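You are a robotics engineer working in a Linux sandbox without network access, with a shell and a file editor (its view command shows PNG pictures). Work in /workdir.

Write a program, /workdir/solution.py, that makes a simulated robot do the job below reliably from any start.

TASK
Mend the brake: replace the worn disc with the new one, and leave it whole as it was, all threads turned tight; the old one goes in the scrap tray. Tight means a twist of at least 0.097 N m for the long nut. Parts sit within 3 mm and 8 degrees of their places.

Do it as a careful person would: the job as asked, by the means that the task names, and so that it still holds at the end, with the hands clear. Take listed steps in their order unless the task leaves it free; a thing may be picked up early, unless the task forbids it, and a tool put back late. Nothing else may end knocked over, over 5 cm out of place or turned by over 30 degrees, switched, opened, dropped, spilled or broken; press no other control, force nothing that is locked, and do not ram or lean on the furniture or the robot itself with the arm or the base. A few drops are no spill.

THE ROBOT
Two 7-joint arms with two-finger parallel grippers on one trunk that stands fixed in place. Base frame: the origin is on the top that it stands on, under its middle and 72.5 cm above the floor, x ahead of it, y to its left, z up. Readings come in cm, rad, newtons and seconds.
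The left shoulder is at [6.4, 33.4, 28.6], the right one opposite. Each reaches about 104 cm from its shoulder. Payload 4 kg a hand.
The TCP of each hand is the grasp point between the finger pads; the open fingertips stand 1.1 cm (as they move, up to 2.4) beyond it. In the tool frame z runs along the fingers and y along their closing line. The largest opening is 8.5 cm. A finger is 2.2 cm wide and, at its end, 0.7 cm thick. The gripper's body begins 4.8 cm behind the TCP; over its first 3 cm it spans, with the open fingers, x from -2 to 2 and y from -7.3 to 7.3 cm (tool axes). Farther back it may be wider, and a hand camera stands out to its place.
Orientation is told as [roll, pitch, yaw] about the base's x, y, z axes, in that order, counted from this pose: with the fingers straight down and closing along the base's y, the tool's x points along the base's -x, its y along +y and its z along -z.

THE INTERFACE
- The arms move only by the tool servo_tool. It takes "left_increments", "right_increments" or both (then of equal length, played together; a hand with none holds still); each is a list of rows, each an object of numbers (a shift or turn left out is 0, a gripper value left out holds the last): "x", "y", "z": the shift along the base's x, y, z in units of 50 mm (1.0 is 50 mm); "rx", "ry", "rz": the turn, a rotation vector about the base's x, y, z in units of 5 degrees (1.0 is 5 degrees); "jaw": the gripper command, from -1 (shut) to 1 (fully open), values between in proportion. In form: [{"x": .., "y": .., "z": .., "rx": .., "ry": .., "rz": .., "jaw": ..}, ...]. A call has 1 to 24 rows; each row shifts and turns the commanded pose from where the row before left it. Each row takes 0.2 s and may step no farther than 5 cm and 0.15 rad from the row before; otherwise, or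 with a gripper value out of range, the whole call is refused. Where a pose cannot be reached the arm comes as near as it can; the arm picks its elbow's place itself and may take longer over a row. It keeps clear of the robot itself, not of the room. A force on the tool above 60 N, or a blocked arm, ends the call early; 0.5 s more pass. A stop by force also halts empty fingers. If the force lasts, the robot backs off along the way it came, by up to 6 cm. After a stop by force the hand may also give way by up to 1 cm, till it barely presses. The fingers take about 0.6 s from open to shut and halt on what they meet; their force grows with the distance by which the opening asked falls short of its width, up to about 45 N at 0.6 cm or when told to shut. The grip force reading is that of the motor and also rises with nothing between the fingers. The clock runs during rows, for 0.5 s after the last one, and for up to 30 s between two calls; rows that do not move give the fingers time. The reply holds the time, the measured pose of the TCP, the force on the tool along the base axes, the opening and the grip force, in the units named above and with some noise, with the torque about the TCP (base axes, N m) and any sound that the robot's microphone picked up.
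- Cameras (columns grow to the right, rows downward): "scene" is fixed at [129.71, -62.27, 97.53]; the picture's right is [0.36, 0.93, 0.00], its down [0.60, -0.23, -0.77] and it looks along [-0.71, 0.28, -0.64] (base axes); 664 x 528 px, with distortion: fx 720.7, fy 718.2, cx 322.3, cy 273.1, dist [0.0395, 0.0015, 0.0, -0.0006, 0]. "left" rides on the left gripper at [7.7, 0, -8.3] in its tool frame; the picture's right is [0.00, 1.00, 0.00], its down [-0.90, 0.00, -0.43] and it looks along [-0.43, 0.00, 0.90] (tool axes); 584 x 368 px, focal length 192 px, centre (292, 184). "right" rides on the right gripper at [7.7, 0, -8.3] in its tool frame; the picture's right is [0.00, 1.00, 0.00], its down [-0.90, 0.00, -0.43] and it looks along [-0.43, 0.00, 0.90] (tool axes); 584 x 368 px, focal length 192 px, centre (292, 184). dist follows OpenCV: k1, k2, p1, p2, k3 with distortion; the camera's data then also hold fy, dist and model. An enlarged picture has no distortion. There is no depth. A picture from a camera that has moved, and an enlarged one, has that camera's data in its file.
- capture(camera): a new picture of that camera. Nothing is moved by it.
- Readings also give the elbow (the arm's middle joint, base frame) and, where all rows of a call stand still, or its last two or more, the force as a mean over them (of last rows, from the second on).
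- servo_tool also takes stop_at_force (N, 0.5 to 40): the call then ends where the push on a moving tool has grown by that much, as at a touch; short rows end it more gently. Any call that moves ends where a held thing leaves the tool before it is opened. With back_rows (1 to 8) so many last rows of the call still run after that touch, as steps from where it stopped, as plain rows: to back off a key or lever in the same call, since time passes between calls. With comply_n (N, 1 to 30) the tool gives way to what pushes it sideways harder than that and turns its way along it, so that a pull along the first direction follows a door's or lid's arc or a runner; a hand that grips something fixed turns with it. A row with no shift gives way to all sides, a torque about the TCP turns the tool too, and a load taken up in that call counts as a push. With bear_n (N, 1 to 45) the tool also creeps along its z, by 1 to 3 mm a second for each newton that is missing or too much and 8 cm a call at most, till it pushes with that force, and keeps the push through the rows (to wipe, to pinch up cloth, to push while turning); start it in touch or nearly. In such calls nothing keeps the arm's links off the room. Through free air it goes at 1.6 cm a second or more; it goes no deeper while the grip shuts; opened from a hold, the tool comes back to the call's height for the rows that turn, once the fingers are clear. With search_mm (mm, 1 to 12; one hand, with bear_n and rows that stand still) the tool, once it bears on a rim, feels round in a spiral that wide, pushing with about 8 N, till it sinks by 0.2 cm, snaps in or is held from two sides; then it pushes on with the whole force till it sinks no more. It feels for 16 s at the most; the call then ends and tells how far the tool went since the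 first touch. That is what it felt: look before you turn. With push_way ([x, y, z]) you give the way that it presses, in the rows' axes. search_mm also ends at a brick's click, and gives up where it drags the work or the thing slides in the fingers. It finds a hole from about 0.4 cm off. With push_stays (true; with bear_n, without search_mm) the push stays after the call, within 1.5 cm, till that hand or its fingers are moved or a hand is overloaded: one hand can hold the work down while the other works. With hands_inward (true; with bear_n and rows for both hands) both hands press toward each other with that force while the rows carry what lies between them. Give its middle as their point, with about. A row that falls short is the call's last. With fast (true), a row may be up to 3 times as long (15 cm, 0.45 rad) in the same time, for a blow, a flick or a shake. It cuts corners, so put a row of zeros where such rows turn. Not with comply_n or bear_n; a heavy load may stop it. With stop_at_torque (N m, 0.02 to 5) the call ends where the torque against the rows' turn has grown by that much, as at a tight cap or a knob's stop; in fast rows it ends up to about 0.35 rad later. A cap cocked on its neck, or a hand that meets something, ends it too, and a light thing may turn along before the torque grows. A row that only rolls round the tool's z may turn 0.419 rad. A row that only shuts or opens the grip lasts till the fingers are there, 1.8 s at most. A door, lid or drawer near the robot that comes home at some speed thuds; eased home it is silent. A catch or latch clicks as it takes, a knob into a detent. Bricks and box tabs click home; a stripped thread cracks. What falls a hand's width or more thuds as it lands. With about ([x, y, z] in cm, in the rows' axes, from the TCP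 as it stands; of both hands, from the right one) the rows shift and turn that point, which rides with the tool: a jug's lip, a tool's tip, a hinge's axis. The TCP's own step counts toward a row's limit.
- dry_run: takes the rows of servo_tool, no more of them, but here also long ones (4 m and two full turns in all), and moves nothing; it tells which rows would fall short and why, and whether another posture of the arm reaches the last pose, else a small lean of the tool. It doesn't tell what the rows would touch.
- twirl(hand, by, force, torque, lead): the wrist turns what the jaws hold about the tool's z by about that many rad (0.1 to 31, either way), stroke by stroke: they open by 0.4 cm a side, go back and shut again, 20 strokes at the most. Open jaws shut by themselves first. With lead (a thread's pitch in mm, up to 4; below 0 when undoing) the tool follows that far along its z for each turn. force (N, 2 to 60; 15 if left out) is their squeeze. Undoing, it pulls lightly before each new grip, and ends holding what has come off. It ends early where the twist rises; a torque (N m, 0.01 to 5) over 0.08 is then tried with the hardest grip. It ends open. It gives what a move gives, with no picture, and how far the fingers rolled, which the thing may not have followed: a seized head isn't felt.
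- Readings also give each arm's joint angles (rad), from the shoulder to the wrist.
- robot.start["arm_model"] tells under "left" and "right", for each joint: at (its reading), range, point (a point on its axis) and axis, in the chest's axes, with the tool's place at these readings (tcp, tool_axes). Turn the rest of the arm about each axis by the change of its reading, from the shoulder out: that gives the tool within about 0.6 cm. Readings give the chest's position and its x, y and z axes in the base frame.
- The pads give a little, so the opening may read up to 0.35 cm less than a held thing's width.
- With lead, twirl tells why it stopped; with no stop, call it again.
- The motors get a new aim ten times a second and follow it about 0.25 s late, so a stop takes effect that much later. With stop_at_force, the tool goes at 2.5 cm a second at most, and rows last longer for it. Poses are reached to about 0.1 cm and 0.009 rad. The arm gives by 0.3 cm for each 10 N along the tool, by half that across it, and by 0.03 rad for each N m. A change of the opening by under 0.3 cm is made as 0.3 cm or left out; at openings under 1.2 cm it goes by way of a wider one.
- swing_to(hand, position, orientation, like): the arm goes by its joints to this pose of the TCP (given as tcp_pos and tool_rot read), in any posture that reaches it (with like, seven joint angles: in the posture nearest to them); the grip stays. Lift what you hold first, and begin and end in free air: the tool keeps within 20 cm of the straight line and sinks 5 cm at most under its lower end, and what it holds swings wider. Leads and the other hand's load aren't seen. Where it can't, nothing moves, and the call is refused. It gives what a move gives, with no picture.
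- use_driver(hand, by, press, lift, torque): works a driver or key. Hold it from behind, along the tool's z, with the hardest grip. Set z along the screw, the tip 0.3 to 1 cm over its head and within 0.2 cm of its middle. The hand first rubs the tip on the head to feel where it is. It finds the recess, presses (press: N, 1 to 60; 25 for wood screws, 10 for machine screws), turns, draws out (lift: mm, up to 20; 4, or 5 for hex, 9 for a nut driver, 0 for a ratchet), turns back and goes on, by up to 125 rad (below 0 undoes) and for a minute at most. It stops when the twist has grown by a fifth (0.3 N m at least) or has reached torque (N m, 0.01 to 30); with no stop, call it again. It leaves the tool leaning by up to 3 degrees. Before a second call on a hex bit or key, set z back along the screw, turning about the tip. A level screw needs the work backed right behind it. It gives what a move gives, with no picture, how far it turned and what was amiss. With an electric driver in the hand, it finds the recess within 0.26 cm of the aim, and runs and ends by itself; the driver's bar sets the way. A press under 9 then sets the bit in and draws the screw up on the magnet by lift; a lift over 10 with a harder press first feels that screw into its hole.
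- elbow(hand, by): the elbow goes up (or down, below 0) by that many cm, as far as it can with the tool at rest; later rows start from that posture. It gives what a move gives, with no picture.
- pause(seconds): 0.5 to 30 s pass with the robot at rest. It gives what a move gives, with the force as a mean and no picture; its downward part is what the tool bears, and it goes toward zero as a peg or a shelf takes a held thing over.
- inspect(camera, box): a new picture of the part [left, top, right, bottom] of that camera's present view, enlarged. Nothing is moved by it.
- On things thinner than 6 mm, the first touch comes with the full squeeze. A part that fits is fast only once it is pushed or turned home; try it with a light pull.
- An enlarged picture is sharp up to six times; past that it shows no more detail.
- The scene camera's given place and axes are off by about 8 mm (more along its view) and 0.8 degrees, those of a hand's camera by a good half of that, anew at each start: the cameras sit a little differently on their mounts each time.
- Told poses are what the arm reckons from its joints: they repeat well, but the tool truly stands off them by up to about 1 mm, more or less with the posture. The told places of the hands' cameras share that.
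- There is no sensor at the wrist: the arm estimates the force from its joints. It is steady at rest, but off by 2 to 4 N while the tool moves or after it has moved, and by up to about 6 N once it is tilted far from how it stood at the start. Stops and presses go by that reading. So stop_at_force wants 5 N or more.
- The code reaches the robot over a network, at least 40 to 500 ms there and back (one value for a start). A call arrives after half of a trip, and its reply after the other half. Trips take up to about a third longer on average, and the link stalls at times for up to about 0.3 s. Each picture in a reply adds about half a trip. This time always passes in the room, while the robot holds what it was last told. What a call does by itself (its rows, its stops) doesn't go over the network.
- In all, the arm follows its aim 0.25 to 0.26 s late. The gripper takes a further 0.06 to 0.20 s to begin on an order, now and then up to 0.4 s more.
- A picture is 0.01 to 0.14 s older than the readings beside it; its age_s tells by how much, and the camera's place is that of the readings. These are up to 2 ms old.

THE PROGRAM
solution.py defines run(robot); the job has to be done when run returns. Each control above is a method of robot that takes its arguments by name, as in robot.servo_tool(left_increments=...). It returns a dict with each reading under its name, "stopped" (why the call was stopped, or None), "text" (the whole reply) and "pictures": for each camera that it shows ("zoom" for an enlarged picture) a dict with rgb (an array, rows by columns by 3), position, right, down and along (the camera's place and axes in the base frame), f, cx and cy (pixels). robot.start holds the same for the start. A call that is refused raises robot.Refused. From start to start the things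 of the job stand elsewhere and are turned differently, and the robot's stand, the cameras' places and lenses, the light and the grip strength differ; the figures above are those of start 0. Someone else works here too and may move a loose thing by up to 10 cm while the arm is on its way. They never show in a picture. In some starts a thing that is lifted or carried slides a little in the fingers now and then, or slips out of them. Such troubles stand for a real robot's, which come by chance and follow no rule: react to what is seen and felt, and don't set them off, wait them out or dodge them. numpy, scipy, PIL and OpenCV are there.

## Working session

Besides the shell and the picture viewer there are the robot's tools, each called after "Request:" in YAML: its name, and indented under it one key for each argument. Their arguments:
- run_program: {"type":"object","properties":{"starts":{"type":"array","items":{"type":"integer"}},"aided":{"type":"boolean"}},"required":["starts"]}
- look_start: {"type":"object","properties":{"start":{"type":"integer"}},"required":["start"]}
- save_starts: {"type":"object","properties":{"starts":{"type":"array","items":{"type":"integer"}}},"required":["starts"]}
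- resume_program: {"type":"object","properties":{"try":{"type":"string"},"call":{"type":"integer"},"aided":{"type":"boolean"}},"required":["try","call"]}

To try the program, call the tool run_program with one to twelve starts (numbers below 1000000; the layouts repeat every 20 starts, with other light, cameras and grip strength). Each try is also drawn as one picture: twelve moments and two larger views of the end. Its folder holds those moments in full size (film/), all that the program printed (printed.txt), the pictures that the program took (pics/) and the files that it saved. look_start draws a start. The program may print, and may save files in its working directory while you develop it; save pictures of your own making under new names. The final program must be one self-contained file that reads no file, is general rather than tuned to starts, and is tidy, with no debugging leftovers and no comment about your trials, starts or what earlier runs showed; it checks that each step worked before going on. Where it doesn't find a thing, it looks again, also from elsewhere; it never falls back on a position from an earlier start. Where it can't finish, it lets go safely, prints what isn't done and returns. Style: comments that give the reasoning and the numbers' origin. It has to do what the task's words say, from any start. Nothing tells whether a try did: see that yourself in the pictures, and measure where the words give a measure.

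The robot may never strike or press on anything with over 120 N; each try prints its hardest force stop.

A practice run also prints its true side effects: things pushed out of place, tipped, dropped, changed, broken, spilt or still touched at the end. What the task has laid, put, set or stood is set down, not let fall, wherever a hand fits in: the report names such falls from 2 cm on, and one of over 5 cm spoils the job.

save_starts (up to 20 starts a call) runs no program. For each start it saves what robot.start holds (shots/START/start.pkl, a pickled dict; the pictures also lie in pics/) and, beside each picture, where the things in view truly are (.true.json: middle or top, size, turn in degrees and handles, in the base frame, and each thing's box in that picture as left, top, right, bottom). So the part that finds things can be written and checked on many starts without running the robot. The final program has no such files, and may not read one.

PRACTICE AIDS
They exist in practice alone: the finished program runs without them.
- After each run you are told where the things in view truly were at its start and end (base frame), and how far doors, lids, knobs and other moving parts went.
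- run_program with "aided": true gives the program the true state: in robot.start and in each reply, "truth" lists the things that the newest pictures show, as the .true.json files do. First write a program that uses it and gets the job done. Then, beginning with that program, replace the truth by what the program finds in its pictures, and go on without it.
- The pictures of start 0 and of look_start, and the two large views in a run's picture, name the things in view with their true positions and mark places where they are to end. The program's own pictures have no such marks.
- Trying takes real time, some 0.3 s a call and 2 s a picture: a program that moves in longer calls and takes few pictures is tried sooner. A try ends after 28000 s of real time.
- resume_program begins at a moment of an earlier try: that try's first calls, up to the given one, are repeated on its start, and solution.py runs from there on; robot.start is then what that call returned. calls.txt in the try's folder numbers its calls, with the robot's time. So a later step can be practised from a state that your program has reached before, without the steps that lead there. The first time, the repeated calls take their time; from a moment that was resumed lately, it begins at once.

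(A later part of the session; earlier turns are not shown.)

```bash
cd /workdir && cat src/e_bench.py
```

```text
# ---------------------------------------------------------------- the bench

CELL = 0.25             # cm; about one pixel of a hand camera 46 cm above the bench
MAP_HALF = 60.0
TALL = 27.0             # the height taken for what isn't known: that of the leaflet
HOVER = 5.0             # cm short of its goal at which the hand looks and aims
MARGIN = 2.5            # cm kept clear on the way; the arm cuts corners by about 1 cm
STEEP = 1.1             # rad; a hand that leans more has its wrist too near the bench
DRAG = 4.0              # cm; as much as a finger needs beside a part, with some slip


def depth(mask):
    """How far inside an area each of the map's cells lies; below zero outside it."""
    return (ndimage.distance_transform_edt(mask) - ndimage.distance_transform_edt(~mask)) * CELL


def hand_spheres(opening):
    """The hand and wrist as spheres (x, y, z, radius) in the hand's frame."""
    half, tip = opening / 2, -finger_reach(opening)
    side = [(0.6, half + 0.3, tip + 0.5, 0.5), (-0.6, half + 0.3, tip + 0.5, 0.5),
            (0, half + 0.2, tip + 2.0, 1.1), (0, half + 0.6, tip + 3.8, 1.2),
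            (0, half + 1.8, 3.8, 1.7), (0, 5.0, 6.5, 2.1), (-5.5, 2.2, 16.5, 3.0)]
    middle = [(0, 0, 8.5, 3.8), (0, 0, 13, 5.5), (0, 0, 19, 4.8), (0, 0, 25, 4.8),
              (0, 0, 31, 5.5), (-7.9, 0, 8.5, 2.6)]
    return np.array(side + [(x, -y, z, r) for x, y, z, r in side] + middle)


def swept_spheres(grip):
    """The fingers' spheres at a hold, and the other ones all along the way in and out."""
    spheres = hand_spheres(grip.wide)
    fingers = spheres[:, 2] < 3
    return spheres[fingers], np.vstack([spheres[~fingers] + [0, 0, back, 0] for back in (0, HOVER / 2, HOVER)])


def load_spheres(arm):
    """The held part as spheres in the hand's frame. A part that slides swings by some 18
    degrees; their radius covers half of that, and MARGIN the rest."""
    shape = arm.holding.shape
    ends = [circle(share * shape.radius, z, count)[:, :3] for z in (0, shape.height)
            for share, count in ((1, 16), (0.6, 8), (0, 1))]
    hull = carried(arm.grasp, np.vstack(ends))
    return np.c_[hull, np.full(len(hull), 0.16 * shape.height)]


def squaring(hold):
    """The turn about a part's own axis after which the fingers close along its x and the
    hand is on its y side. However the part then leans (see Shape.resting), they close level."""
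    if abs(hold[2, 1]) > 0.7:           # they close along that axis, so it makes no odds
        return np.eye(4)
    angle = np.arctan2(hold[1, 1], hold[0, 1])
    return pose((0, 0, 0), np.pi * (heading(angle + QUARTER) @ hold[:3, 2] < -1e-6) - angle)


def squared(holds):
    """The distinct holds that remain after squaring, and which of them each hold becomes."""
    holds = np.array([squaring(hold) @ hold for hold in holds])
    _, first, which = np.unique(holds.round(4) + 0.0, axis=0, return_index=True, return_inverse=True)
    return holds[first], which.ravel()


class Goals:
    """Poses to which a part may be brought, their merits, and how far the hand may lean
    there. With free, the part may also be turned about its own axis."""

    def __init__(self, poses, merits=0.0, free=False, lean=STEEP):
        self.poses = np.reshape(poses, (-1, 4, 4))
        self.merits = np.ravel(merits) + np.zeros(len(self.poses))
        self.free, self.lean = free, lean


class Bench:
    """The bench round the motor: where its top is bare, and what stands on it."""

    def __init__(self, plate, views, things, shoulders):
        self.plate, self.motor, self.things = plate, place_of(plate), things
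        self.studs = []
        # The terminal box is taken to be on each side of the motor that isn't seen to be free.
        self.box_sides = [side for side in (turned(plate, k * QUARTER) for k in range(4))
                          if not any(self.lacks_box(view, side) for view in views)]
        self.refused = []               # hand poses that the arm has failed to reach
        # The robot's own stand: the arms' feet, and the post with its bracket.
        self.stand = [(pose(shoulder * [1, 1, 0]), 0, 0, 6.5, 60) for shoulder in shoulders]
        self.stand += [(np.eye(4), 0, 0, 2.5, 100)]
        xs, ys = np.meshgrid(*[np.arange(-MAP_HALF, MAP_HALF, CELL)] * 2, indexing="ij")
        self.points = self.motor + np.dstack([xs, ys, 0 * xs])
        plans = [self.plan_view(view) for view in views]
        on_top = self.front_edge(plans)
        distance = np.hypot(xs, ys)
        bare = np.any([self.bare(*plan, on_top, distance) for plan in plans], axis=0)
        # Known things are kept as solids, and may move. In a picture they reach out beyond
        # their feet by up to 0.7 times their height.
        bare |= distance < PLATE.radius + 2
        for thing in things:
            if thing.pose is not None and not thing.mounted:
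                bare |= (np.linalg.norm(self.points - place_of(thing.pose), axis=2)
                         < thing.shape.radius + 0.7 * thing.shape.height + 1.5)
        # Specks under 2 cm wide are stains and shadows' edges. Gaps under 9 cm between the
        # rest are plain parts of one thing, such as the paper between the leaflet's pictures.
        unknown = depth(on_top & ~bare) > 1.0
        unknown = depth(depth(unknown) > -1.0 - 4.5) > 4.5
        unknown[[0, -1]] = unknown[:, [0, -1]] = True
        areas, _ = ndimage.label(~unknown & on_top)
        unknown = areas != np.bincount(areas[areas > 0]).argmax()      # islands don't count
        self.to_unknown = depth(~(unknown & on_top))
        self.to_edge = self.to_unknown if on_top.all() else depth(on_top)

    def cell(self, points):
        index = np.rint((np.asarray(points)[..., :2] - self.motor[:2] + MAP_HALF) / CELL)
        return tuple(np.moveaxis(np.clip(index, 0, len(self.points) - 1).astype(int), -1, 0))

    # The map

    def plan_view(self, view):
        """A picture laid out on the bench's plane: its colour slopes, and what it covers."""
        pixels = view.project(self.points).astype(np.float32)
        image = cv2.remap(view.rgb.astype(np.float32), pixels[..., 0], pixels[..., 1],
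                          cv2.INTER_LINEAR, borderMode=cv2.BORDER_REPLICATE)
        logs = cv2.GaussianBlur(np.log(image + 20), (0, 0), 1.0)
        # The top is mottled in brightness but not in hue, so hue weighs three times as much.
        grey = logs.mean(2, keepdims=True)
        slopes = np.stack(np.gradient(grey + 3 * (logs - grey), axis=(0, 1)), axis=-1)
        return slopes, view.framed(pixels) & ~view.behind_fingers(self.points)

    def lacks_box(self, view, side):
        points = carried(side, [(8.6, y, 7.0) for y in (-1.5, 0, 1.5)])
        pixels = view.project(points)
        return (view.framed(pixels) & ~view.sample(view.tint("green"), pixels) & ~view.behind_fingers(points)
                & ~view.behind(points, HOOD, at_height(side, HOOD_SEAT))).all()

    def front_edge(self, plans):
        """The cells on the bench's side of its front edge. That is the one straight line
        near the motor that runs through the whole picture; the leaflet's foot is short."""
        distances, along = np.arange(PLATE.radius, 40, CELL), np.arange(-45.0, 45, 2)
        grains = [np.median(np.linalg.norm(slopes, axis=(2, 3))[seen]) for slopes, seen in plans]
        best, on_top = 0.5, np.ones(self.points.shape[:2], bool)
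        for angle in np.radians(np.arange(360)):
            out = heading(angle)
            cells = self.cell(self.motor + distances[:, None, None] * out
                              + along[:, None] * np.cross(UP, out))
            hits = looks = 0
            for (slopes, seen), grain in zip(plans, grains):
                strength = np.linalg.norm(slopes[cells] @ out[:2], axis=-1) / grain
                hits += (seen[cells] * strength ** 2 / (strength ** 2 + 4)).sum(1)
                looks += seen[cells].sum(1)
            score = hits / np.maximum(looks, len(along))
            if score.max() > best:
                best, on_top = score.max(), (self.points - self.motor) @ out < distances[score.argmax()]
        return on_top

    @staticmethod
    def bare(slopes, seen, on_top, distance):
        """The plain areas of one view that reach up to the motor's plate."""
        strength = np.linalg.norm(slopes, axis=(2, 3))
        plain = seen & on_top & (strength < 3.0 * np.median(strength[seen & on_top]))
        cores = ndimage.binary_erosion(plain, np.ones((7, 7)))      # shuts gaps in outlines
        labels, _ = ndimage.label(cores)
        ring = labels[(distance > PLATE.radius + 2) & (distance < PLATE.radius + 5)]
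        cores &= (np.bincount(ring, minlength=labels.max() + 1) > 0.05 * len(ring))[labels]
        return ndimage.binary_dilation(cores, np.ones((7, 7)))

    # Clearance

    def solids(self, skip=None):
        """All that is known to stand about, in the form of Thing.solids."""
        solids = [(self.plate, 8.5, 8.5, 0, 0.6), (self.plate, 0, 0, 6.6, DISC_SEAT),
                  (self.plate, 0, 0, 0.6, STUD_TOP),        # the shaft
                  (np.eye(4), 7.5, 2.5, 2.5, 16)]           # the bracket on the robot's post
        solids += [(side @ pose((7, 0, 0)), 2.5, 3.3, 0, BOX_TOP) for side in self.box_sides]
        solids += [(self.plate @ pose((x, y, 0)), 0, 0, 0.7, 1.3)       # the plate's bolts
                   for x in (-7, 7) for y in (-7, 7)]
        solids += [(pose(stud), 0, 0, 0.45, STUD_TOP) for stud in self.studs]
        return solids + [solid for thing in self.things if thing is not skip and thing.pose is not None
                         for solid in thing.solids]

    @staticmethod
    def distance(points, solids):
        """From each point to the nearest solid; below zero inside one."""
        nearest = np.full(points.shape[:-1], np.inf)
        for where, half_x, half_y, radius, top in solids:
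            x, y = points[..., 0] - where[0, 3], points[..., 1] - where[1, 3]
            cos, sin = np.cos(yaw_of(where)), np.sin(yaw_of(where))
            x, y = abs(cos * x + sin * y) - half_x, abs(cos * y - sin * x) - half_y
            aside = (np.hypot(np.maximum(x, 0), np.maximum(y, 0)) + np.minimum(np.maximum(x, y), 0)
                     - radius)
            above = points[..., 2] - top
            nearest = np.minimum(nearest, np.hypot(np.maximum(aside, 0), np.maximum(above, 0))
                                 + np.minimum(np.maximum(aside, above), 0))
        return nearest

    def gap(self, points, solids):
        """The level distance from points to the nearest solid, however low that is."""
        return self.distance(points - UP * 100, solids)

    def floors(self, view, part, point):
        """The heights on which a part may rest along the line of sight to a point: the bench,
        and the tops of what stands on it. Those within a centimetre count as one."""
        floors = [0.0]
        for solid in self.solids(skip=part):
            _, half_x, half_y, radius, top = solid
            middle = on_sightline(view, point, top + part.shape.height / 2)
            if (min(half_x, half_y) + radius > 0.8 and self.gap(middle, [solid]) < 1.0
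                    and min(abs(top - floor) for floor in floors) > 1.0):
                floors.append(top)
        return floors

    def rooms(self, hands, spheres, solids):
        """The least clearances of spheres that ride with each of a stack of hand poses: from
        the solids, from the unknown and from the bench's top."""
        points = carried(hands, spheres[:, :3])
        # The unknown is taken as upright walls, which errs by 2 cm or more on the safe side.
        unknown = np.maximum(self.to_unknown[self.cell(points)] + 2, points[..., 2] - TALL)
        return (np.array([self.distance(points, solids), unknown, points[..., 2]]) - spheres[:, 3]).min(-1)

    def room(self, hands, spheres, solids):
        return self.rooms(hands, spheres, solids).min(0)

    def ease(self, arm, hands, part, grip, most_lean=STEEP):
        """How well each of a stack of hand poses suits for taking or leaving a part: clear of
        all else, nearly upright, with the wrist near mid range. Minus infinity where it won't do."""
        joints, usable = arm.postures(hands)
        usable &= arm.postures(hands @ pose(UP * HOVER))[1] & (lean_of(hands) < most_lean)
        usable &= abs(hands[..., 2, 1]) < 0.6
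        for refused in self.refused:
            usable &= ((np.linalg.norm(place_of(hands - refused)[..., :2], axis=-1) > 4)
                       | (np.linalg.norm((hands - refused)[..., :3, :3], axis=(-2, -1)) > 0.7))
        hands, joints, solids = hands[usable], joints[usable], self.solids(skip=part) + self.stand
        # The fingers pass close to things by design, and feel their way; the rest of the hand
        # wants more room. The spheres stand out from the true shapes by about 0.5 cm.
        finger_room, body_room = (self.room(hands, spheres, solids) for spheres in swept_spheres(grip))
        lean, bend, spin = lean_of(hands), joints[:, 3], abs(joints[:, 6])
        score = np.full(usable.shape, -np.inf)
        score[usable] = np.where(
            (finger_room > -0.5) & (body_room > -0.5),
            2 * np.minimum(finger_room, 0.5) + 5 * np.minimum(finger_room + 0.1, 0)
            + np.minimum(body_room, 3.0) + 2 * np.minimum(body_room, 0.5)
            - 2.5 * lean - 2 * lean ** 2 - 10 * abs(hands[:, 2, 1])
            - 0.15 * spin ** 2 - 3 * np.maximum(spin - 2.4, 0) - 0.3 * joints[:, 4] ** 2
            - 3 * np.maximum(bend - 2.2, 0) - 2 * np.maximum(0.7 - bend, 0), -np.inf)
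        return score

    # Plans

    def worth(self, arm, part, grip, holds, goals):
        """The merit of each goal (rows) for a part in each of some holds (columns)."""
        holds, which = squared(holds) if goals.free else (holds, np.arange(len(holds)))
        ease = self.ease(arm, goals.poses[:, None] @ holds, part, grip, goals.lean)
        return (ease + goals.merits[:, None])[:, which]

    def best_hold(self, arm, part, goals):
        """The best way to take a part as it lies that also serves at a goal: the part's pose,
        a grip and one of its holds. None if there is none."""
        best, most = None, -np.inf
        # Only the proper grip will do for putting a part on the motor.
        for rank, grip in enumerate(part.lie.grips[:None if goals.free else 1]):
            for where in part.like_poses:
                score = self.ease(arm, where @ grip.holds, part, grip) - 1.5 * bool(rank)
                holds, score = grip.holds[np.isfinite(score)], score[np.isfinite(score)]
                if len(holds) and len(goals.poses):
                    score += self.worth(arm, part, grip, holds, goals).max(0)
                    if score.max() > most:
                        best, most = (where, grip, holds[score.argmax()]), score.max()
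        return best

    def best_goal(self, arm, goals):
        """The pose to which the held part is best brought; None if no goal can be reached."""
        hold = np.linalg.inv(arm.grasp)
        score = self.worth(arm, arm.holding, arm.grip, hold[None], goals)[:, 0]
        if not np.isfinite(score).any():
            return None
        return goals.poses[score.argmax()] @ (squaring(hold) if goals.free else np.eye(4))

    def best_drag(self, arm, part):
        """How to draw a part into the open under the fingertips: the hand's pose on top of it,
        and the shift. None if the hand can't get at it."""
        middle, top = part.shape.middle(part.pose), max(solid[-1] for solid in part.solids)
        hands = at_height(pose(middle), top) @ TOUCHING.holds
        ease = self.ease(arm, hands, part, TOUCHING)
        hands, ease = hands[np.isfinite(ease)], ease[np.isfinite(ease)]
        # What is lower than the part's underside is no obstacle to it.
        solids = [solid for solid in self.solids(skip=part) + self.stand if solid[-1] > 2 * middle[2] - top + 0.3]
        best, most = None, -np.inf
        for way in [heading(angle) * DRAG for angle in ALL_ROUND] if len(hands) else []:
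            track = middle + np.linspace(0, 1, 5)[:, None] * way
            gaps = np.minimum(self.gap(track, solids), self.to_unknown[self.cell(track)]) - part.shape.radius
            if gaps.min() < min(gaps[0], 0.3) - 0.2 or self.to_edge[self.cell(track[-1])] < 6:
                continue
            score = ease + gaps[-1] * 2 + np.min([self.ease(arm, pose(way * share) @ hands, part, TOUCHING)
                                                  for share in (0.5, 1)], axis=0)
            if score.max() > most:
                best, most = (hands[score.argmax()], way), score.max()
        return best

    def room_left(self, arm, other, spots, radius, height):
        """The room that a cylinder on each of some spots leaves the hand that takes another thing."""
        best = isinstance(other, Part) and self.best_hold(arm, other, Goals(other.pose))
        if not best:
            return np.inf
        where, grip, hold = best
        hands = np.tile(where @ hold, (len(spots), 1, 1))
        hands[:, :3, 3] -= spots
        return self.rooms(hands, np.vstack(swept_spheres(grip)), [(np.eye(4), 0, 0, radius, height)])[0]

    def sites(self, arm, spots, part, radius):
        """How well spots on the bench suit a part: with room round it, away from the edge and
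        the robot's stand, and in the ring (29 to 67 cm out) that an upright hand reaches."""
        out, off_motor = (spots - arm.shoulder)[:, :2], (spots - self.motor)[:, :2]
        reach, distance = np.linalg.norm(out, axis=1) + 1e-6, np.linalg.norm(off_motor, axis=1)
        # On its way out to the spot the arm should pass the post by 10 cm.
        share = np.clip(-out @ arm.shoulder[:2] / reach ** 2, 0, 1)
        past_post = np.linalg.norm(arm.shoulder[:2] + share[:, None] * out, axis=1)
        to_stand = self.gap(spots, self.stand) - 1.5
        gap = np.min([self.gap(spots, self.solids(skip=part)), to_stand,
                      self.to_unknown[self.cell(spots)] - 2], axis=0) - radius
        brink = self.to_edge[self.cell(spots)] - radius
        halfway = self.to_unknown[self.cell(self.motor + (spots - self.motor) * [[[0.4]], [[0.7]]])]
        # Gaps count up to what the open hand needs. A nut that falls may roll some 10 cm.
        score = (np.minimum(gap, 3.0) + 0.15 * np.minimum(gap, 5.0)
                 + 0.4 * np.minimum(brink, 11.0 if part.shape is NUT else 5.0) + 0.2 * np.minimum(brink, 14.0)
                 - 0.08 * distance - 0.3 * np.maximum(7 - halfway.min(0), 0)
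                 - 0.3 * np.maximum(abs(reach - 48) - 19, 0) - 1.5 * np.maximum(10 - past_post, 0)
                 - 0.3 * np.maximum(14 - to_stand, 0))
        # It should stand neither under the way from the motor to another loose thing, nor
        # within 2 cm of where the hand has to go to take that.
        for other in self.things:
            if other is not part and other.pose is not None and not other.mounted:
                x, y, _ = place_of(other.pose) - self.motor
                angle = abs(wrap(np.arctan2(off_motor[:, 1], off_motor[:, 0]) - np.arctan2(y, x)))
                score -= 0.1 * np.maximum(6 - angle * np.minimum(distance, np.hypot(x, y)), 0)
                score -= 2 * np.maximum(2 - self.room_left(arm, other, spots, radius, part.shape.height), 0)
        # A wide part stands safely with a quarter of its radius over the edge.
        return np.where((gap > 0.7) & (brink > -0.25 * radius) & (abs(reach - 50) < 30), score, -np.inf)

    def places(self, arm, part, lean, avoid=()):
        """Goals on the bare bench for a part at a lean, from which it can be taken on again."""
        spots = self.points[::4, ::4].reshape(-1, 3)
        spots = spots[np.linalg.norm(spots - self.motor, axis=1) < 48]
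        radius = part.shape.radius if lean == 0 else np.hypot(part.shape.radius, part.shape.height / 2)
        # The way should be short, the more so with the weak holds on a part that has toppled.
        score = (self.sites(arm, spots, part, radius) - (0.2 if part.lie.lean else 0.05)
                 * np.linalg.norm((spots - place_of(part.pose))[:, :2], axis=1))
        for spot in [*avoid, *(thing.lost_at for thing in self.things if thing.lost)]:
            score[np.linalg.norm((spots - spot)[:, :2], axis=1) < radius + HOOD.radius] = -np.inf
        # The magnet comes off last and needs much room: leave it a good place.
        magnet, = (thing for thing in self.things if thing.shape is MAGNET)
        if part is not magnet and (magnet.seat is None or magnet.mounted and not magnet.handled):
            later = self.sites(arm, spots, part, MAGNET.radius)
            top = np.argsort(-later)[:400]
            left = np.linalg.norm(spots[:, None] - spots[top], axis=2) > radius + MAGNET.radius + 1.5
            score += np.maximum(np.where(left, later[top], -np.inf).max(1), -20)
        chosen, merits = [], []
        while len(chosen) < 20 and np.isfinite(score.max()):
            chosen.append(pose(spots[score.argmax()]))
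            merits.append(score.max())
            score[np.linalg.norm(spots - place_of(chosen[-1]), axis=1) < 3.5] = -np.inf
        chosen = np.reshape(chosen, (-1, 1, 4, 4))
        turns = chosen @ np.array([pose((0, 0, 0), yaw) for yaw in ALL_ROUND[::2]])
        lie = part.lie_at(lean if lean >= QUARTER else 0.0)
        grip = lie.grips[0]
        if lie.lean:        # one hold has to take it up, and to right it further on the spot
            up, down = (self.ease(arm, turns[:, :, None] @ part.shape.resting(lean) @ squared(grip.holds)[0],
                                  part, grip) for lean in (lean, lie.aims[0]))
            again = (up + down.max(1, keepdims=True)).max(2)
        else:               # upright, it can be taken from any side
            again = self.ease(arm, chosen @ grip.holds, part, grip, part.seat_lean).max(1, keepdims=True)
        return Goals(turns @ part.shape.resting(lean), np.array(merits)[:, None] + again + np.zeros(12),
                     free=True)

    def safe_heights(self, poses, spheres, solids, margins=MARGIN):
        """For each hand pose, the least height from which on spheres clear the solids and the
        unknown, each by its margin."""
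        low, high = np.full(len(poses), -0.5), np.full(len(poses), 36.0)
        for halving in range(7):
            lift = (low + high) / 2
            lifted = poses.copy()
            lifted[:, 2, 3] += lift
            free = (self.rooms(lifted, spheres, solids)[:2] >= margins).all(0)
            low, high = np.where(free, low, lift), np.where(free, lift, high)
        # Over the bare bench, 4 cm leave room for a nut or disc that has been moved into the way.
        return poses[:, 2, 3] + np.maximum(np.maximum(high, 0), 4.0 - self.rooms(poses, spheres, [])[2])

    def route(self, arm, goal, step):
        """Poses that lead to a goal. Of a straight and some bowed ways the one is taken that
        stays lowest and well on the bench, so that what slips comes to least harm."""
        straight = np.array([arm.aim] + arm.path(goal, step))
        spheres, solids = hand_spheres(arm.read("opening")), self.solids(skip=arm.holding)
        if arm.holding:
            spheres = np.vstack([spheres, load_spheres(arm)])
        ends, index = straight[[0, -1]], np.arange(len(straight))
        # The hand first rises clear of solids. It may well begin within the unknown's allowance.
        end_room = np.maximum(self.rooms(ends, spheres, solids)[:2] - 0.1, [[0], [-2]])
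        across = np.cross(UP, place_of(goal - arm.aim)) * np.sin(np.pi * index / index[-1])[:, None]

        def bowed(share):
            poses = straight.copy()
            poses[:, :3, 3] += share * across
            # Where the way begins or ends close to something, the margin grows from there.
            from_ends = np.linalg.norm(place_of(poses[:, None] - ends)[..., :2], axis=2)
            margins = np.minimum((end_room[:, None] + 0.4 * from_ends).min(2), MARGIN)
            heights = self.safe_heights(poses, spheres, solids, margins)
            # Keep each height for the neighbouring poses too, and climb one step a row at most.
            poses[:, 2, 3] = (heights - step * np.maximum(abs(index[:, None] - index) - 1, 0)).max(1)
            return poses

        def cost(poses):
            way = np.linalg.norm(np.diff(place_of(poses), axis=0), axis=1).sum()
            brink = np.maximum(12 - self.to_edge[self.cell(place_of(poses))], 0).mean()
            return (poses[:, 2, 3].mean() + 0.4 * way + 1.5 * brink * bool(arm.holding)
                    + 100 * (~arm.postures(poses)[1]).mean()
                    + 100 * (self.room(poses, spheres, self.stand) < 1.5).mean())

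        def upright(hand, start, end):
            count = int(np.ceil(abs(end - start) / step))
            return [at_height(hand, z) for z in np.linspace(start, end, count + 1)[1:]]

        poses = min(map(bowed, (0, 0.15, -0.15, 0.3, -0.3, 0.6, -0.6)), key=cost)
        return (upright(arm.aim, arm.aim[2, 3], poses[0, 2, 3]) + list(poses[1:])
                + upright(goal, poses[-1, 2, 3], goal[2, 3]))
```

```bash
cd /workdir && cat src/a_head.py src/b_parts.py; sed -n 285,320p src/f_job.py
```

```text
"""Mend the motor brake: swap the worn disc for the new one and close the brake again.

The order follows the leaflet, first backwards and then forwards: hood, three long nuts,
magnet, disc. One arm does the work. Its hand camera is calibrated on the hood, and every
part is then found by fitting its known edges to enlarged pictures: before it is taken, in
the fingers, and once more after it is put in place.

Units are cm, rad, N and N m. A part's frame has its origin in the middle of its underside.
"""
import re
from contextlib import suppress
from functools import partial
from itertools import islice

import cv2
import numpy as np
from scipy import ndimage
from scipy.spatial.transform import Rotation

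UP = np.array([0.0, 0.0, 1.0])
SIXTH = np.pi / 3


class Trouble(Exception):
    """A step could not be done; the text says why."""


class Impasse(Trouble):
    """Trouble that another attempt won't cure."""


# ---------------------------------------------------------------- poses

def wrap(angle, period=2 * np.pi):
    return (angle + period / 2) % period - period / 2


def flat(vector):
    """Length of a vector's level part."""
    return float(np.hypot(vector[0], vector[1]))


def heading(angle):
    return np.array([np.cos(angle), np.sin(angle), 0.0])


def pose(position, yaw=0.0, pitch=0.0, roll=0.0):
    """A 4 x 4 pose. For a hand, the angles count from 'fingers down', as its readings do:
    the camera then lies toward -x of this frame, and the fingers close along its y."""
    matrix = np.eye(4)
    matrix[:3, :3] = Rotation.from_euler("xyz", [roll, pitch, yaw]).as_matrix()
    matrix[:3, 3] = position
    return matrix


def nudge(six):
    """The pose of a small shift and rotation vector."""
    matrix = np.eye(4)
    matrix[:3, :3] = Rotation.from_rotvec(six[3:]).as_matrix()
    matrix[:3, 3] = six[:3]
    return matrix


def shifted(matrix, by):
    return pose(by) @ matrix


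def at_height(matrix, z):
    return shifted(matrix, UP * (z - matrix[2, 3]))


def carried(matrix, points):
    """Points of a frame, seen from outside it. A stack of poses gives a stack of results."""
    moved = np.asarray(points, float) @ np.swapaxes(matrix[..., :3, :3], -1, -2)
    return moved + (matrix[..., None, :3, 3] if matrix.ndim > 2 else matrix[:3, 3])


def turned(matrix, angle):
    """A pose turned about its own z."""
    return matrix @ pose((0, 0, 0), angle)


def place_of(matrix):
    return matrix[..., :3, 3].copy()


def yaw_of(matrix):
    """Read from the y axis, which stays level when a hand pitches."""
    return float(np.arctan2(-matrix[0, 1], matrix[1, 1]))


def apart(first, second):
    """The distance and the angle between two poses."""
    rest = np.linalg.inv(first) @ second
    return np.linalg.norm(rest[:3, 3]), Rotation.from_matrix(rest[:3, :3]).magnitude()


def lean_of(matrix):
    return np.arccos(np.clip(matrix[..., 2, 2], -1, 1))


# ---------------------------------------------------------------- the parts
# Sizes were measured by fitting circles to calibrated pictures, to about 0.03 cm.

def circle(radius, z, count, x=0.0, y=0.0):
    """Edge points as rows of (place, tangent)."""
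    turn = (np.arange(count) + 0.5) * 2 * np.pi / count
    cos, sin, zero = np.cos(turn), np.sin(turn), np.zeros(count)
    return np.c_[x + radius * cos, y + radius * sin, z + zero, -sin, cos, zero]


def line(start, end, count):
    """Edge points on a straight edge, keeping off its ends."""
    way = (end - start) / np.linalg.norm(end - start)
    return np.array([[*(start + share * (end - start)), *way] for share in np.linspace(0.14, 0.86, count)])


def polygon(corners, z, per_side):
    corners = np.array([(x, y, z) for x, y in corners])
    return np.vstack([line(start, end, per_side) for start, end in zip(corners, np.roll(corners, -1, axis=0))])


def hexagon(across_flats, z, per_side):
    """With a corner on x and flats facing y, as the fingers hold it at the same yaw."""
    return polygon([heading(k * SIXTH)[:2] * across_flats / 3 ** 0.5 for k in range(6)],
                   z, per_side)


def rectangle(half_x, half_y, z, per_side):
    return polygon([(half_x, half_y), (-half_x, half_y), (-half_x, -half_y), (half_x, -half_y)],
                   z, per_side)


def ridges(across_flats, length, count):
    """Edge points along the six ridges of a hexagonal bar."""
    feet = [heading(k * SIXTH) * across_flats / 3 ** 0.5 for k in range(6)]
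    return np.vstack([line(foot, foot + UP * length, count) for foot in feet])


class Shape:
    """Edges to look for, the turn after which they repeat (0 if the shape is round), and
    the cylinders that the shape is made of: body as (radius, bottom, top) on its axis, and
    lugs as (radius, bottom, top, x, y) beside it."""

    def __init__(self, edges, period=0.0, body=(), lugs=()):
        edges = np.vstack(edges)
        self.points, self.tangents = edges[:, :3], edges[:, 3:]
        self.period, self.body, self.lugs = period, body, lugs
        self.radius = max([np.hypot(*self.points[:, :2].T).max()]
                          + [radius + np.hypot(x, y) for radius, _, _, x, y in lugs])
        self.height = body[-1][2] if body else float(self.points[:, 2].max())

    def middle(self, where):
        return carried(where, UP * self.height / 2)

    def resting(self, lean):
        """The pose in which it leans by so much, its y side uppermost, and just touches the
        bench with its middle over the origin."""
        lowest = min(z * np.cos(lean) - radius * np.sin(lean)
                     for radius, *ends in self.body for z in ends)
        return pose((0, self.height / 2 * np.sin(lean), -lowest), roll=lean)


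STUDS = [heading(np.pi / 2 + k * 2 * SIXTH) * 5.0 for k in range(3)]


def lug_holes(radius, z):
    return [circle(radius, z, 16, *stud[:2]) for stud in STUDS]


def lug_flanks(z):
    """These show the magnet's turn even while the studs hide the holes."""
    return [line(*carried(pose(UP * z, k * 2 * SIXTH), [(side * 1.06, 3.75, 0), (side * 0.83, 5.1, 0)]), 6)
            for k in range(3) for side in (1, -1)]


HOOD_BODY = [(6.25, 0, 6.25), (5.75, 6.25, 6.8), (1.85, 6.8, 8.55)]
HOOD_TOP = [circle(1.7, 8.6, 24), circle(1.9, 8.4, 24), circle(5.75, 6.8, 56), circle(6.25, 6.25, 56)]
HOOD_FOOT = [circle(6.25, 0, 56), circle(6.0, 0, 56)]
MAGNET_BODY = [(3.8, 0, 2.45), (2.0, 2.45, 3.9)]
MAGNET_TOP = [circle(2.0, 3.9, 32), circle(0.85, 3.9, 20), circle(3.8, 2.45, 48)]
MAGNET_FOOT = [circle(3.79, 0, 48), circle(1.85, 0, 32), *lug_flanks(1.2), *lug_holes(0.55, 1.2)]
MAGNET_LUGS = [(0.9, 1.2, 2.0, *stud[:2]) for stud in STUDS]
DISC_BODY = [(3.8, 0, 0.78), (1.68, 0.78, 2.1)]
DISC_TOP = [circle(3.8, 0.78, 40), circle(2.6, 0.78, 36), circle(1.68, 2.1, 24), hexagon(2.06, 2.1, 8)]
DISC_FOOT = [circle(3.8, 0, 40), circle(2.6, 0, 36), hexagon(2.06, 0, 8)]
NUT_BODY = [(0.63, 0, 2.0)]
NUT_TOP = [circle(0.43, 2.0, 30), hexagon(1.24, 1.98, 7), hexagon(1.27, 0.02, 7)]

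HOOD = Shape(HOOD_TOP, 0.0, HOOD_BODY)
MAGNET = Shape(MAGNET_TOP + lug_flanks(2.0) + lug_holes(0.47, 2.0), 2 * SIXTH, MAGNET_BODY, MAGNET_LUGS)
# With the nuts on, their bores show where the holes in the lugs are.
CLAMPED_MAGNET = Shape(MAGNET_TOP + lug_flanks(2.0) + lug_holes(0.43, 4.0), 2 * SIXTH, MAGNET_BODY)
DISC = Shape(DISC_TOP, SIXTH, DISC_BODY)
NUT = Shape(NUT_TOP, SIXTH, NUT_BODY)
TRAY_HALVES = (8.0, 7.0)
TRAY = Shape([rectangle(*TRAY_HALVES, 3.5, 14), rectangle(7.73, 6.73, 3.5, 14)], np.pi)
PLATE = Shape([rectangle(8.5, 8.5, 0.6, 16)], np.pi / 2, [(6.4, 0.6, 10.5)])

# Heights over the bench, which is the base frame's z = 0: the parts' undersides on the motor.
HOOD_SEAT, DISC_SEAT, MAGNET_SEAT, NUT_SEAT = 9.7, 10.5, 11.35, 13.35
STUD_TOP, BOX_TOP, TRAY_FLOOR = 14.8, 8.3, 0.4


# ---------------------------------------------------------------- holding them

MAX_OPENING = 8.5
HALF_FINGER = 1.1
QUARTER = np.pi / 2
ALL_ROUND = np.arange(24) * SIXTH / 4


def finger_reach(opening):
    """How far the fingertips stand beyond the TCP: 1.1 cm when open, 2.4 cm when shut."""
    return float(np.interp(opening, [0, 2, 3.8, 5.7, 8.5], [2.4, 2.4, 2.3, 2.0, 1.1]))


def over_face(z, aside=0.0):
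    """Fingertips that end at height z, just over the face that a boss stands on. A pitched
    hand grips nearer to its tips' lower corner, and that corner stays at this height."""
    return lambda pitch: (aside or -0.5 * np.clip(pitch / 0.3, -1, 1), 0,
                          z + HALF_FINGER * abs(np.sin(pitch)))


def past_edge(y, z):
    """Fingertips that reach 0.7 cm beyond a point on a rim."""
    return lambda pitch: (-0.7 * np.sin(pitch), y, z - 0.7 * np.cos(pitch))


def by_nuts_end(start):
    """Fingertips on a lying nut, from some way along it: one corner clears the bench now, and
    the other once the nut stands."""
    return lambda pitch: (np.sign(pitch) * (HALF_FINGER * abs(np.cos(pitch)) - 0.55), 0,
                          start + HALF_FINGER * abs(np.sin(pitch)))


class Grip:
    """One way to hold a part. The fingers close on width, with their tips' middle at
    tips(pitch). The hand leans toward any of the yaws by any of the pitches (degrees), with its
    camera on either side. These count in the part's frame, or in one that is given within it."""

    def __init__(self, width, tips, yaws, pitches, frame=np.eye(4)):
        self.width = width
        # The opening on the way in and out. Beside a nut on the motor there is little room.
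        self.wide = min(width + (1.1 if width < 2.5 else 1.6), MAX_OPENING) if width else 0.0
        pitches = np.radians(sorted({side * pitch for pitch in pitches for side in (1, -1)}))
        self.holds = np.array([frame @ pose((0, 0, 0), yaw + np.pi * (pitch < 0))
                               @ pose(tips(pitch), 0, pitch) @ pose(UP * finger_reach(width))
                               for pitch in pitches for yaw in yaws])


class Lie:
    """One way in which a part can rest: it leans by lean and shows the edges of shape. The
    first of its grips is the proper one; the others serve to get it out of a corner. It may be
    set down at the leans in aims: onward, which is a step nearer to upright, or else as it was."""

    def __init__(self, lean, shape, grips, onward=0.0):
        self.lean, self.shape, self.grips, self.aims = lean, shape, grips, sorted({onward, lean})


def round_lies(shape, top, foot, boss, face, rim, onward):
    """The lies of a part with a boss (its width) on a face (its height). Upright or on its
    side it is held by the boss; upside down by its rim: (width, tips, yaws)."""
    both, under = (Shape(edges, shape.period, shape.body, shape.lugs) for edges in (top + foot[:2], foot))
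    return [Lie(0.0, shape, [Grip(boss, over_face(face + 0.25), ALL_ROUND, range(0, 46, 5))]),
            Lie(QUARTER, both, [Grip(boss, over_face(face + 0.25), ALL_ROUND, range(30, 91, 10))]),
            Lie(np.pi, under, [Grip(*rim, range(120, 181, 15))], onward)]


# A hand near the bench can pitch by 35 degrees to the camera's side and 60 to the other, so a
# hold turns a part by little more than a quarter turn. Hood and magnet rest on their side in
# between. The disc can't, but it tips upright by itself from under 80 degrees.
HOOD_LIES = round_lies(HOOD, HOOD_TOP, HOOD_FOOT, 3.8, 6.85,
                       (0.25, past_edge(6.12, 0.9), ALL_ROUND), QUARTER)
# The magnet's rim is taken from over a lug, so that none points down once it is on its side.
MAGNET_LIES = round_lies(MAGNET, MAGNET_TOP, MAGNET_FOOT, 4.0, 2.45,
                         (7.6, past_edge(0, 0.6), QUARTER + ALL_ROUND[::8]), QUARTER)
DISC_LIES = round_lies(DISC, DISC_TOP, DISC_FOOT, 3.4, 0.72,
                       (7.6, past_edge(0, 0.4), ALL_ROUND), np.radians(73))
# A lying nut turns two ridges to the fingers, or its ends. In a corner, the pads' edges will do.
ENDWISE = pose(UP * 1.0, roll=-QUARTER)
NUT_LIES = [Lie(0.0, NUT, [Grip(1.3, over_face(0.85), ALL_ROUND[::4], range(0, 21, 5)),
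                           Grip(1.3, over_face(0.4, aside=0.7), ALL_ROUND[::4], range(0, 41, 10))]),
            Lie(QUARTER, Shape(NUT_TOP + [circle(0.43, 0, 30), ridges(1.27, 2.0, 14)], SIXTH, NUT_BODY),
                [Grip(1.45, by_nuts_end(0.22), (QUARTER, -QUARTER), range(30, 91, 5)),
                 Grip(1.45, by_nuts_end(0.9), (QUARTER, -QUARTER), range(40, 91, 10)),
                 Grip(2.0, over_face(-0.5), (0, np.pi), range(0, 51, 10), ENDWISE)])]
# The shut fingers on a point: with their tips' middle, or with the lower corner if they pitch.
TOUCHING = Grip(0.0, lambda pitch: (-np.clip(pitch / 0.3, -1, 1) * np.cos(pitch), 0,
                                    HALF_FINGER * abs(np.sin(pitch))), ALL_ROUND, range(0, 61, 10))


class Thing:
    """A loose thing; pose is where it was last seen or put, None if that isn't known."""

    def __init__(self, name, shape, colour=None):
        self.name, self.shape, self.colour = name, shape, colour
        self.pose = None
        self.mounted = False            # whether it is in its place on the motor
        self.lost_at, self.lost_yaw = None, 0.0     # how it last stood, while it is missing

    @property
    def lost(self):
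        return self.pose is None and self.lost_at is not None

    @property
    def outline(self):
        """The edges that it shows as it lies."""
        return self.shape

    @property
    def solids(self):
        """Upright rounded boxes that cover it, each from the bench up: (pose, half length,
        half width, corner radius, top)."""
        if self.shape is TRAY:
            x, y = TRAY_HALVES
            return ([(self.pose, x, y, 0, TRAY_FLOOR)]
                    + [(self.pose @ pose((side * x, 0, 0)), 0, y, 0.3, 3.5) for side in (1, -1)]
                    + [(self.pose @ pose((0, side * y, 0)), x, 0, 0.3, 3.5) for side in (1, -1)])
        axis, solids = self.pose[:3, 2], []
        sin, cos = flat(axis), abs(axis[2])
        for radius, bottom, top, x, y in [(*one, 0, 0) for one in self.shape.body] + [*self.shape.lugs]:
            middle, half = carried(self.pose, (x, y, (bottom + top) / 2)), (top - bottom) / 2
            solids += [(pose(middle, np.arctan2(axis[1], axis[0])), half * sin, radius * (1 - cos),
                        radius * cos, middle[2] + half * cos + radius * sin)]
        return solids

    def lose(self):
        self.lost_at, self.lost_yaw = self.shape.middle(self.pose), yaw_of(self.pose)
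        self.pose, self.mounted = None, False


class Part(Thing):
    """A part of the brake; seat is its pose on the motor."""

    def __init__(self, name, lies, colour=None):
        super().__init__(name, lies[0].shape, colour)
        self.lies, self.seat, self.handled = lies, None, False
        # How far the hand may lean at the seat (rad). A nut is turned about the hand's axis.
        self.seat_lean = 0.06 if self.shape is NUT else 0.6

    def mount(self, where):
        self.pose, self.seat, self.mounted = where, where, True

    def found(self):
        """Draw the conclusions from a pose that a search has given."""
        if not self.lie.lean:       # of the turns that look alike, the nearest to its last one holds
            turn, period = self.lost_yaw - yaw_of(self.pose), self.shape.period
            self.pose = turned(self.pose, turn - wrap(turn, period) if period else turn)
        self.mounted = (self.seat is not None and flat(place_of(self.pose - self.seat)) < 0.4
                        and lean_of(self.pose) < 0.1 and self.pose[2, 3] < STUD_TOP)

    def lie_at(self, lean):
        return min(self.lies, key=lambda lie: abs(lie.lean - lean))

    @property
    def lie(self):
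        return self.lie_at(lean_of(self.pose))

    @property
    def outline(self):
        return self.lie.shape

    @property
    def like_poses(self):
        """The poses that describe how it rests: a lying nut is the same from both ends."""
        lying_nut = self.shape is NUT and self.lie.lean
        return [self.pose] + [self.pose @ pose(UP * NUT.height, pitch=np.pi)] * bool(lying_nut)

    @property
    def in_place(self):
        """Whether it is within the task's 3 mm and 8 degrees. A nut may end at any turn."""
        turn = (wrap(yaw_of(self.pose) - yaw_of(self.seat), self.shape.period)
                if self.shape in (MAGNET, DISC) else 0.0)
        return flat(place_of(self.pose - self.seat)) < 0.3 and abs(turn) < np.radians(8)

    @property
    def on_bench(self):
        """Whether it rests on the bare bench, rather than on or against something else."""
        rest = self.shape.resting(self.lie.lean)
        return abs(lean_of(self.pose) - self.lie.lean) < 0.05 and self.pose[2, 3] - rest[2, 3] < 0.25


    def pick(self, part, goals):
        """Grip a part so that it can be brought to one of the goals. Tells if there is such a hold."""
        arm = self.arm
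        for attempt in range(6):
            best = self.bench.best_hold(arm, part, goals)
            if best is None:
                return False
            part.pose, arm.grip, hold = best
            arm.lie, hand = part.lie, self.approach(part, hold)
            if hand is None:
                continue
            if apart(hand, arm.pose)[0] < 0.45 and abs(arm.jaw(0) - arm.grip.width) < 0.25:
                arm.holding, arm.grasp = part, np.linalg.inv(arm.pose) @ part.pose
                arm.grasp[1, 3] = np.linalg.inv(hold)[1, 3]         # the fingers centre it
                if part.mounted and not part.handled:
                    # They also draw the hand over it, which shows its seat as the arm reckons.
                    part.seat = pose(place_of(arm.pose @ arm.grasp), yaw_of(part.seat))
                part.handled = True
                return True
            self.let_go()
            if attempt % 2:
                self.bench.refused.append(hand)
        raise Trouble(f"the {part.name} could not be gripped")

    def check_grasp(self):
        """See how the held part lies in the fingers, and note it if it has slid."""
        arm, shape = self.arm, self.arm.lie.shape
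        expected = arm.pose @ arm.grasp
        view = arm.look(carried(expected, shape.points.mean(0)), shape.radius + 1)
        arm.grasp = np.linalg.inv(view.hand) @ locate_held(view, shape, expected)

    def lift(self):
        """Draw the held part straight up: off the motor's studs, or just clear of the bench."""
        arm, part = self.arm, self.arm.holding
        z = (arm.pose @ arm.grasp)[2, 3]
```

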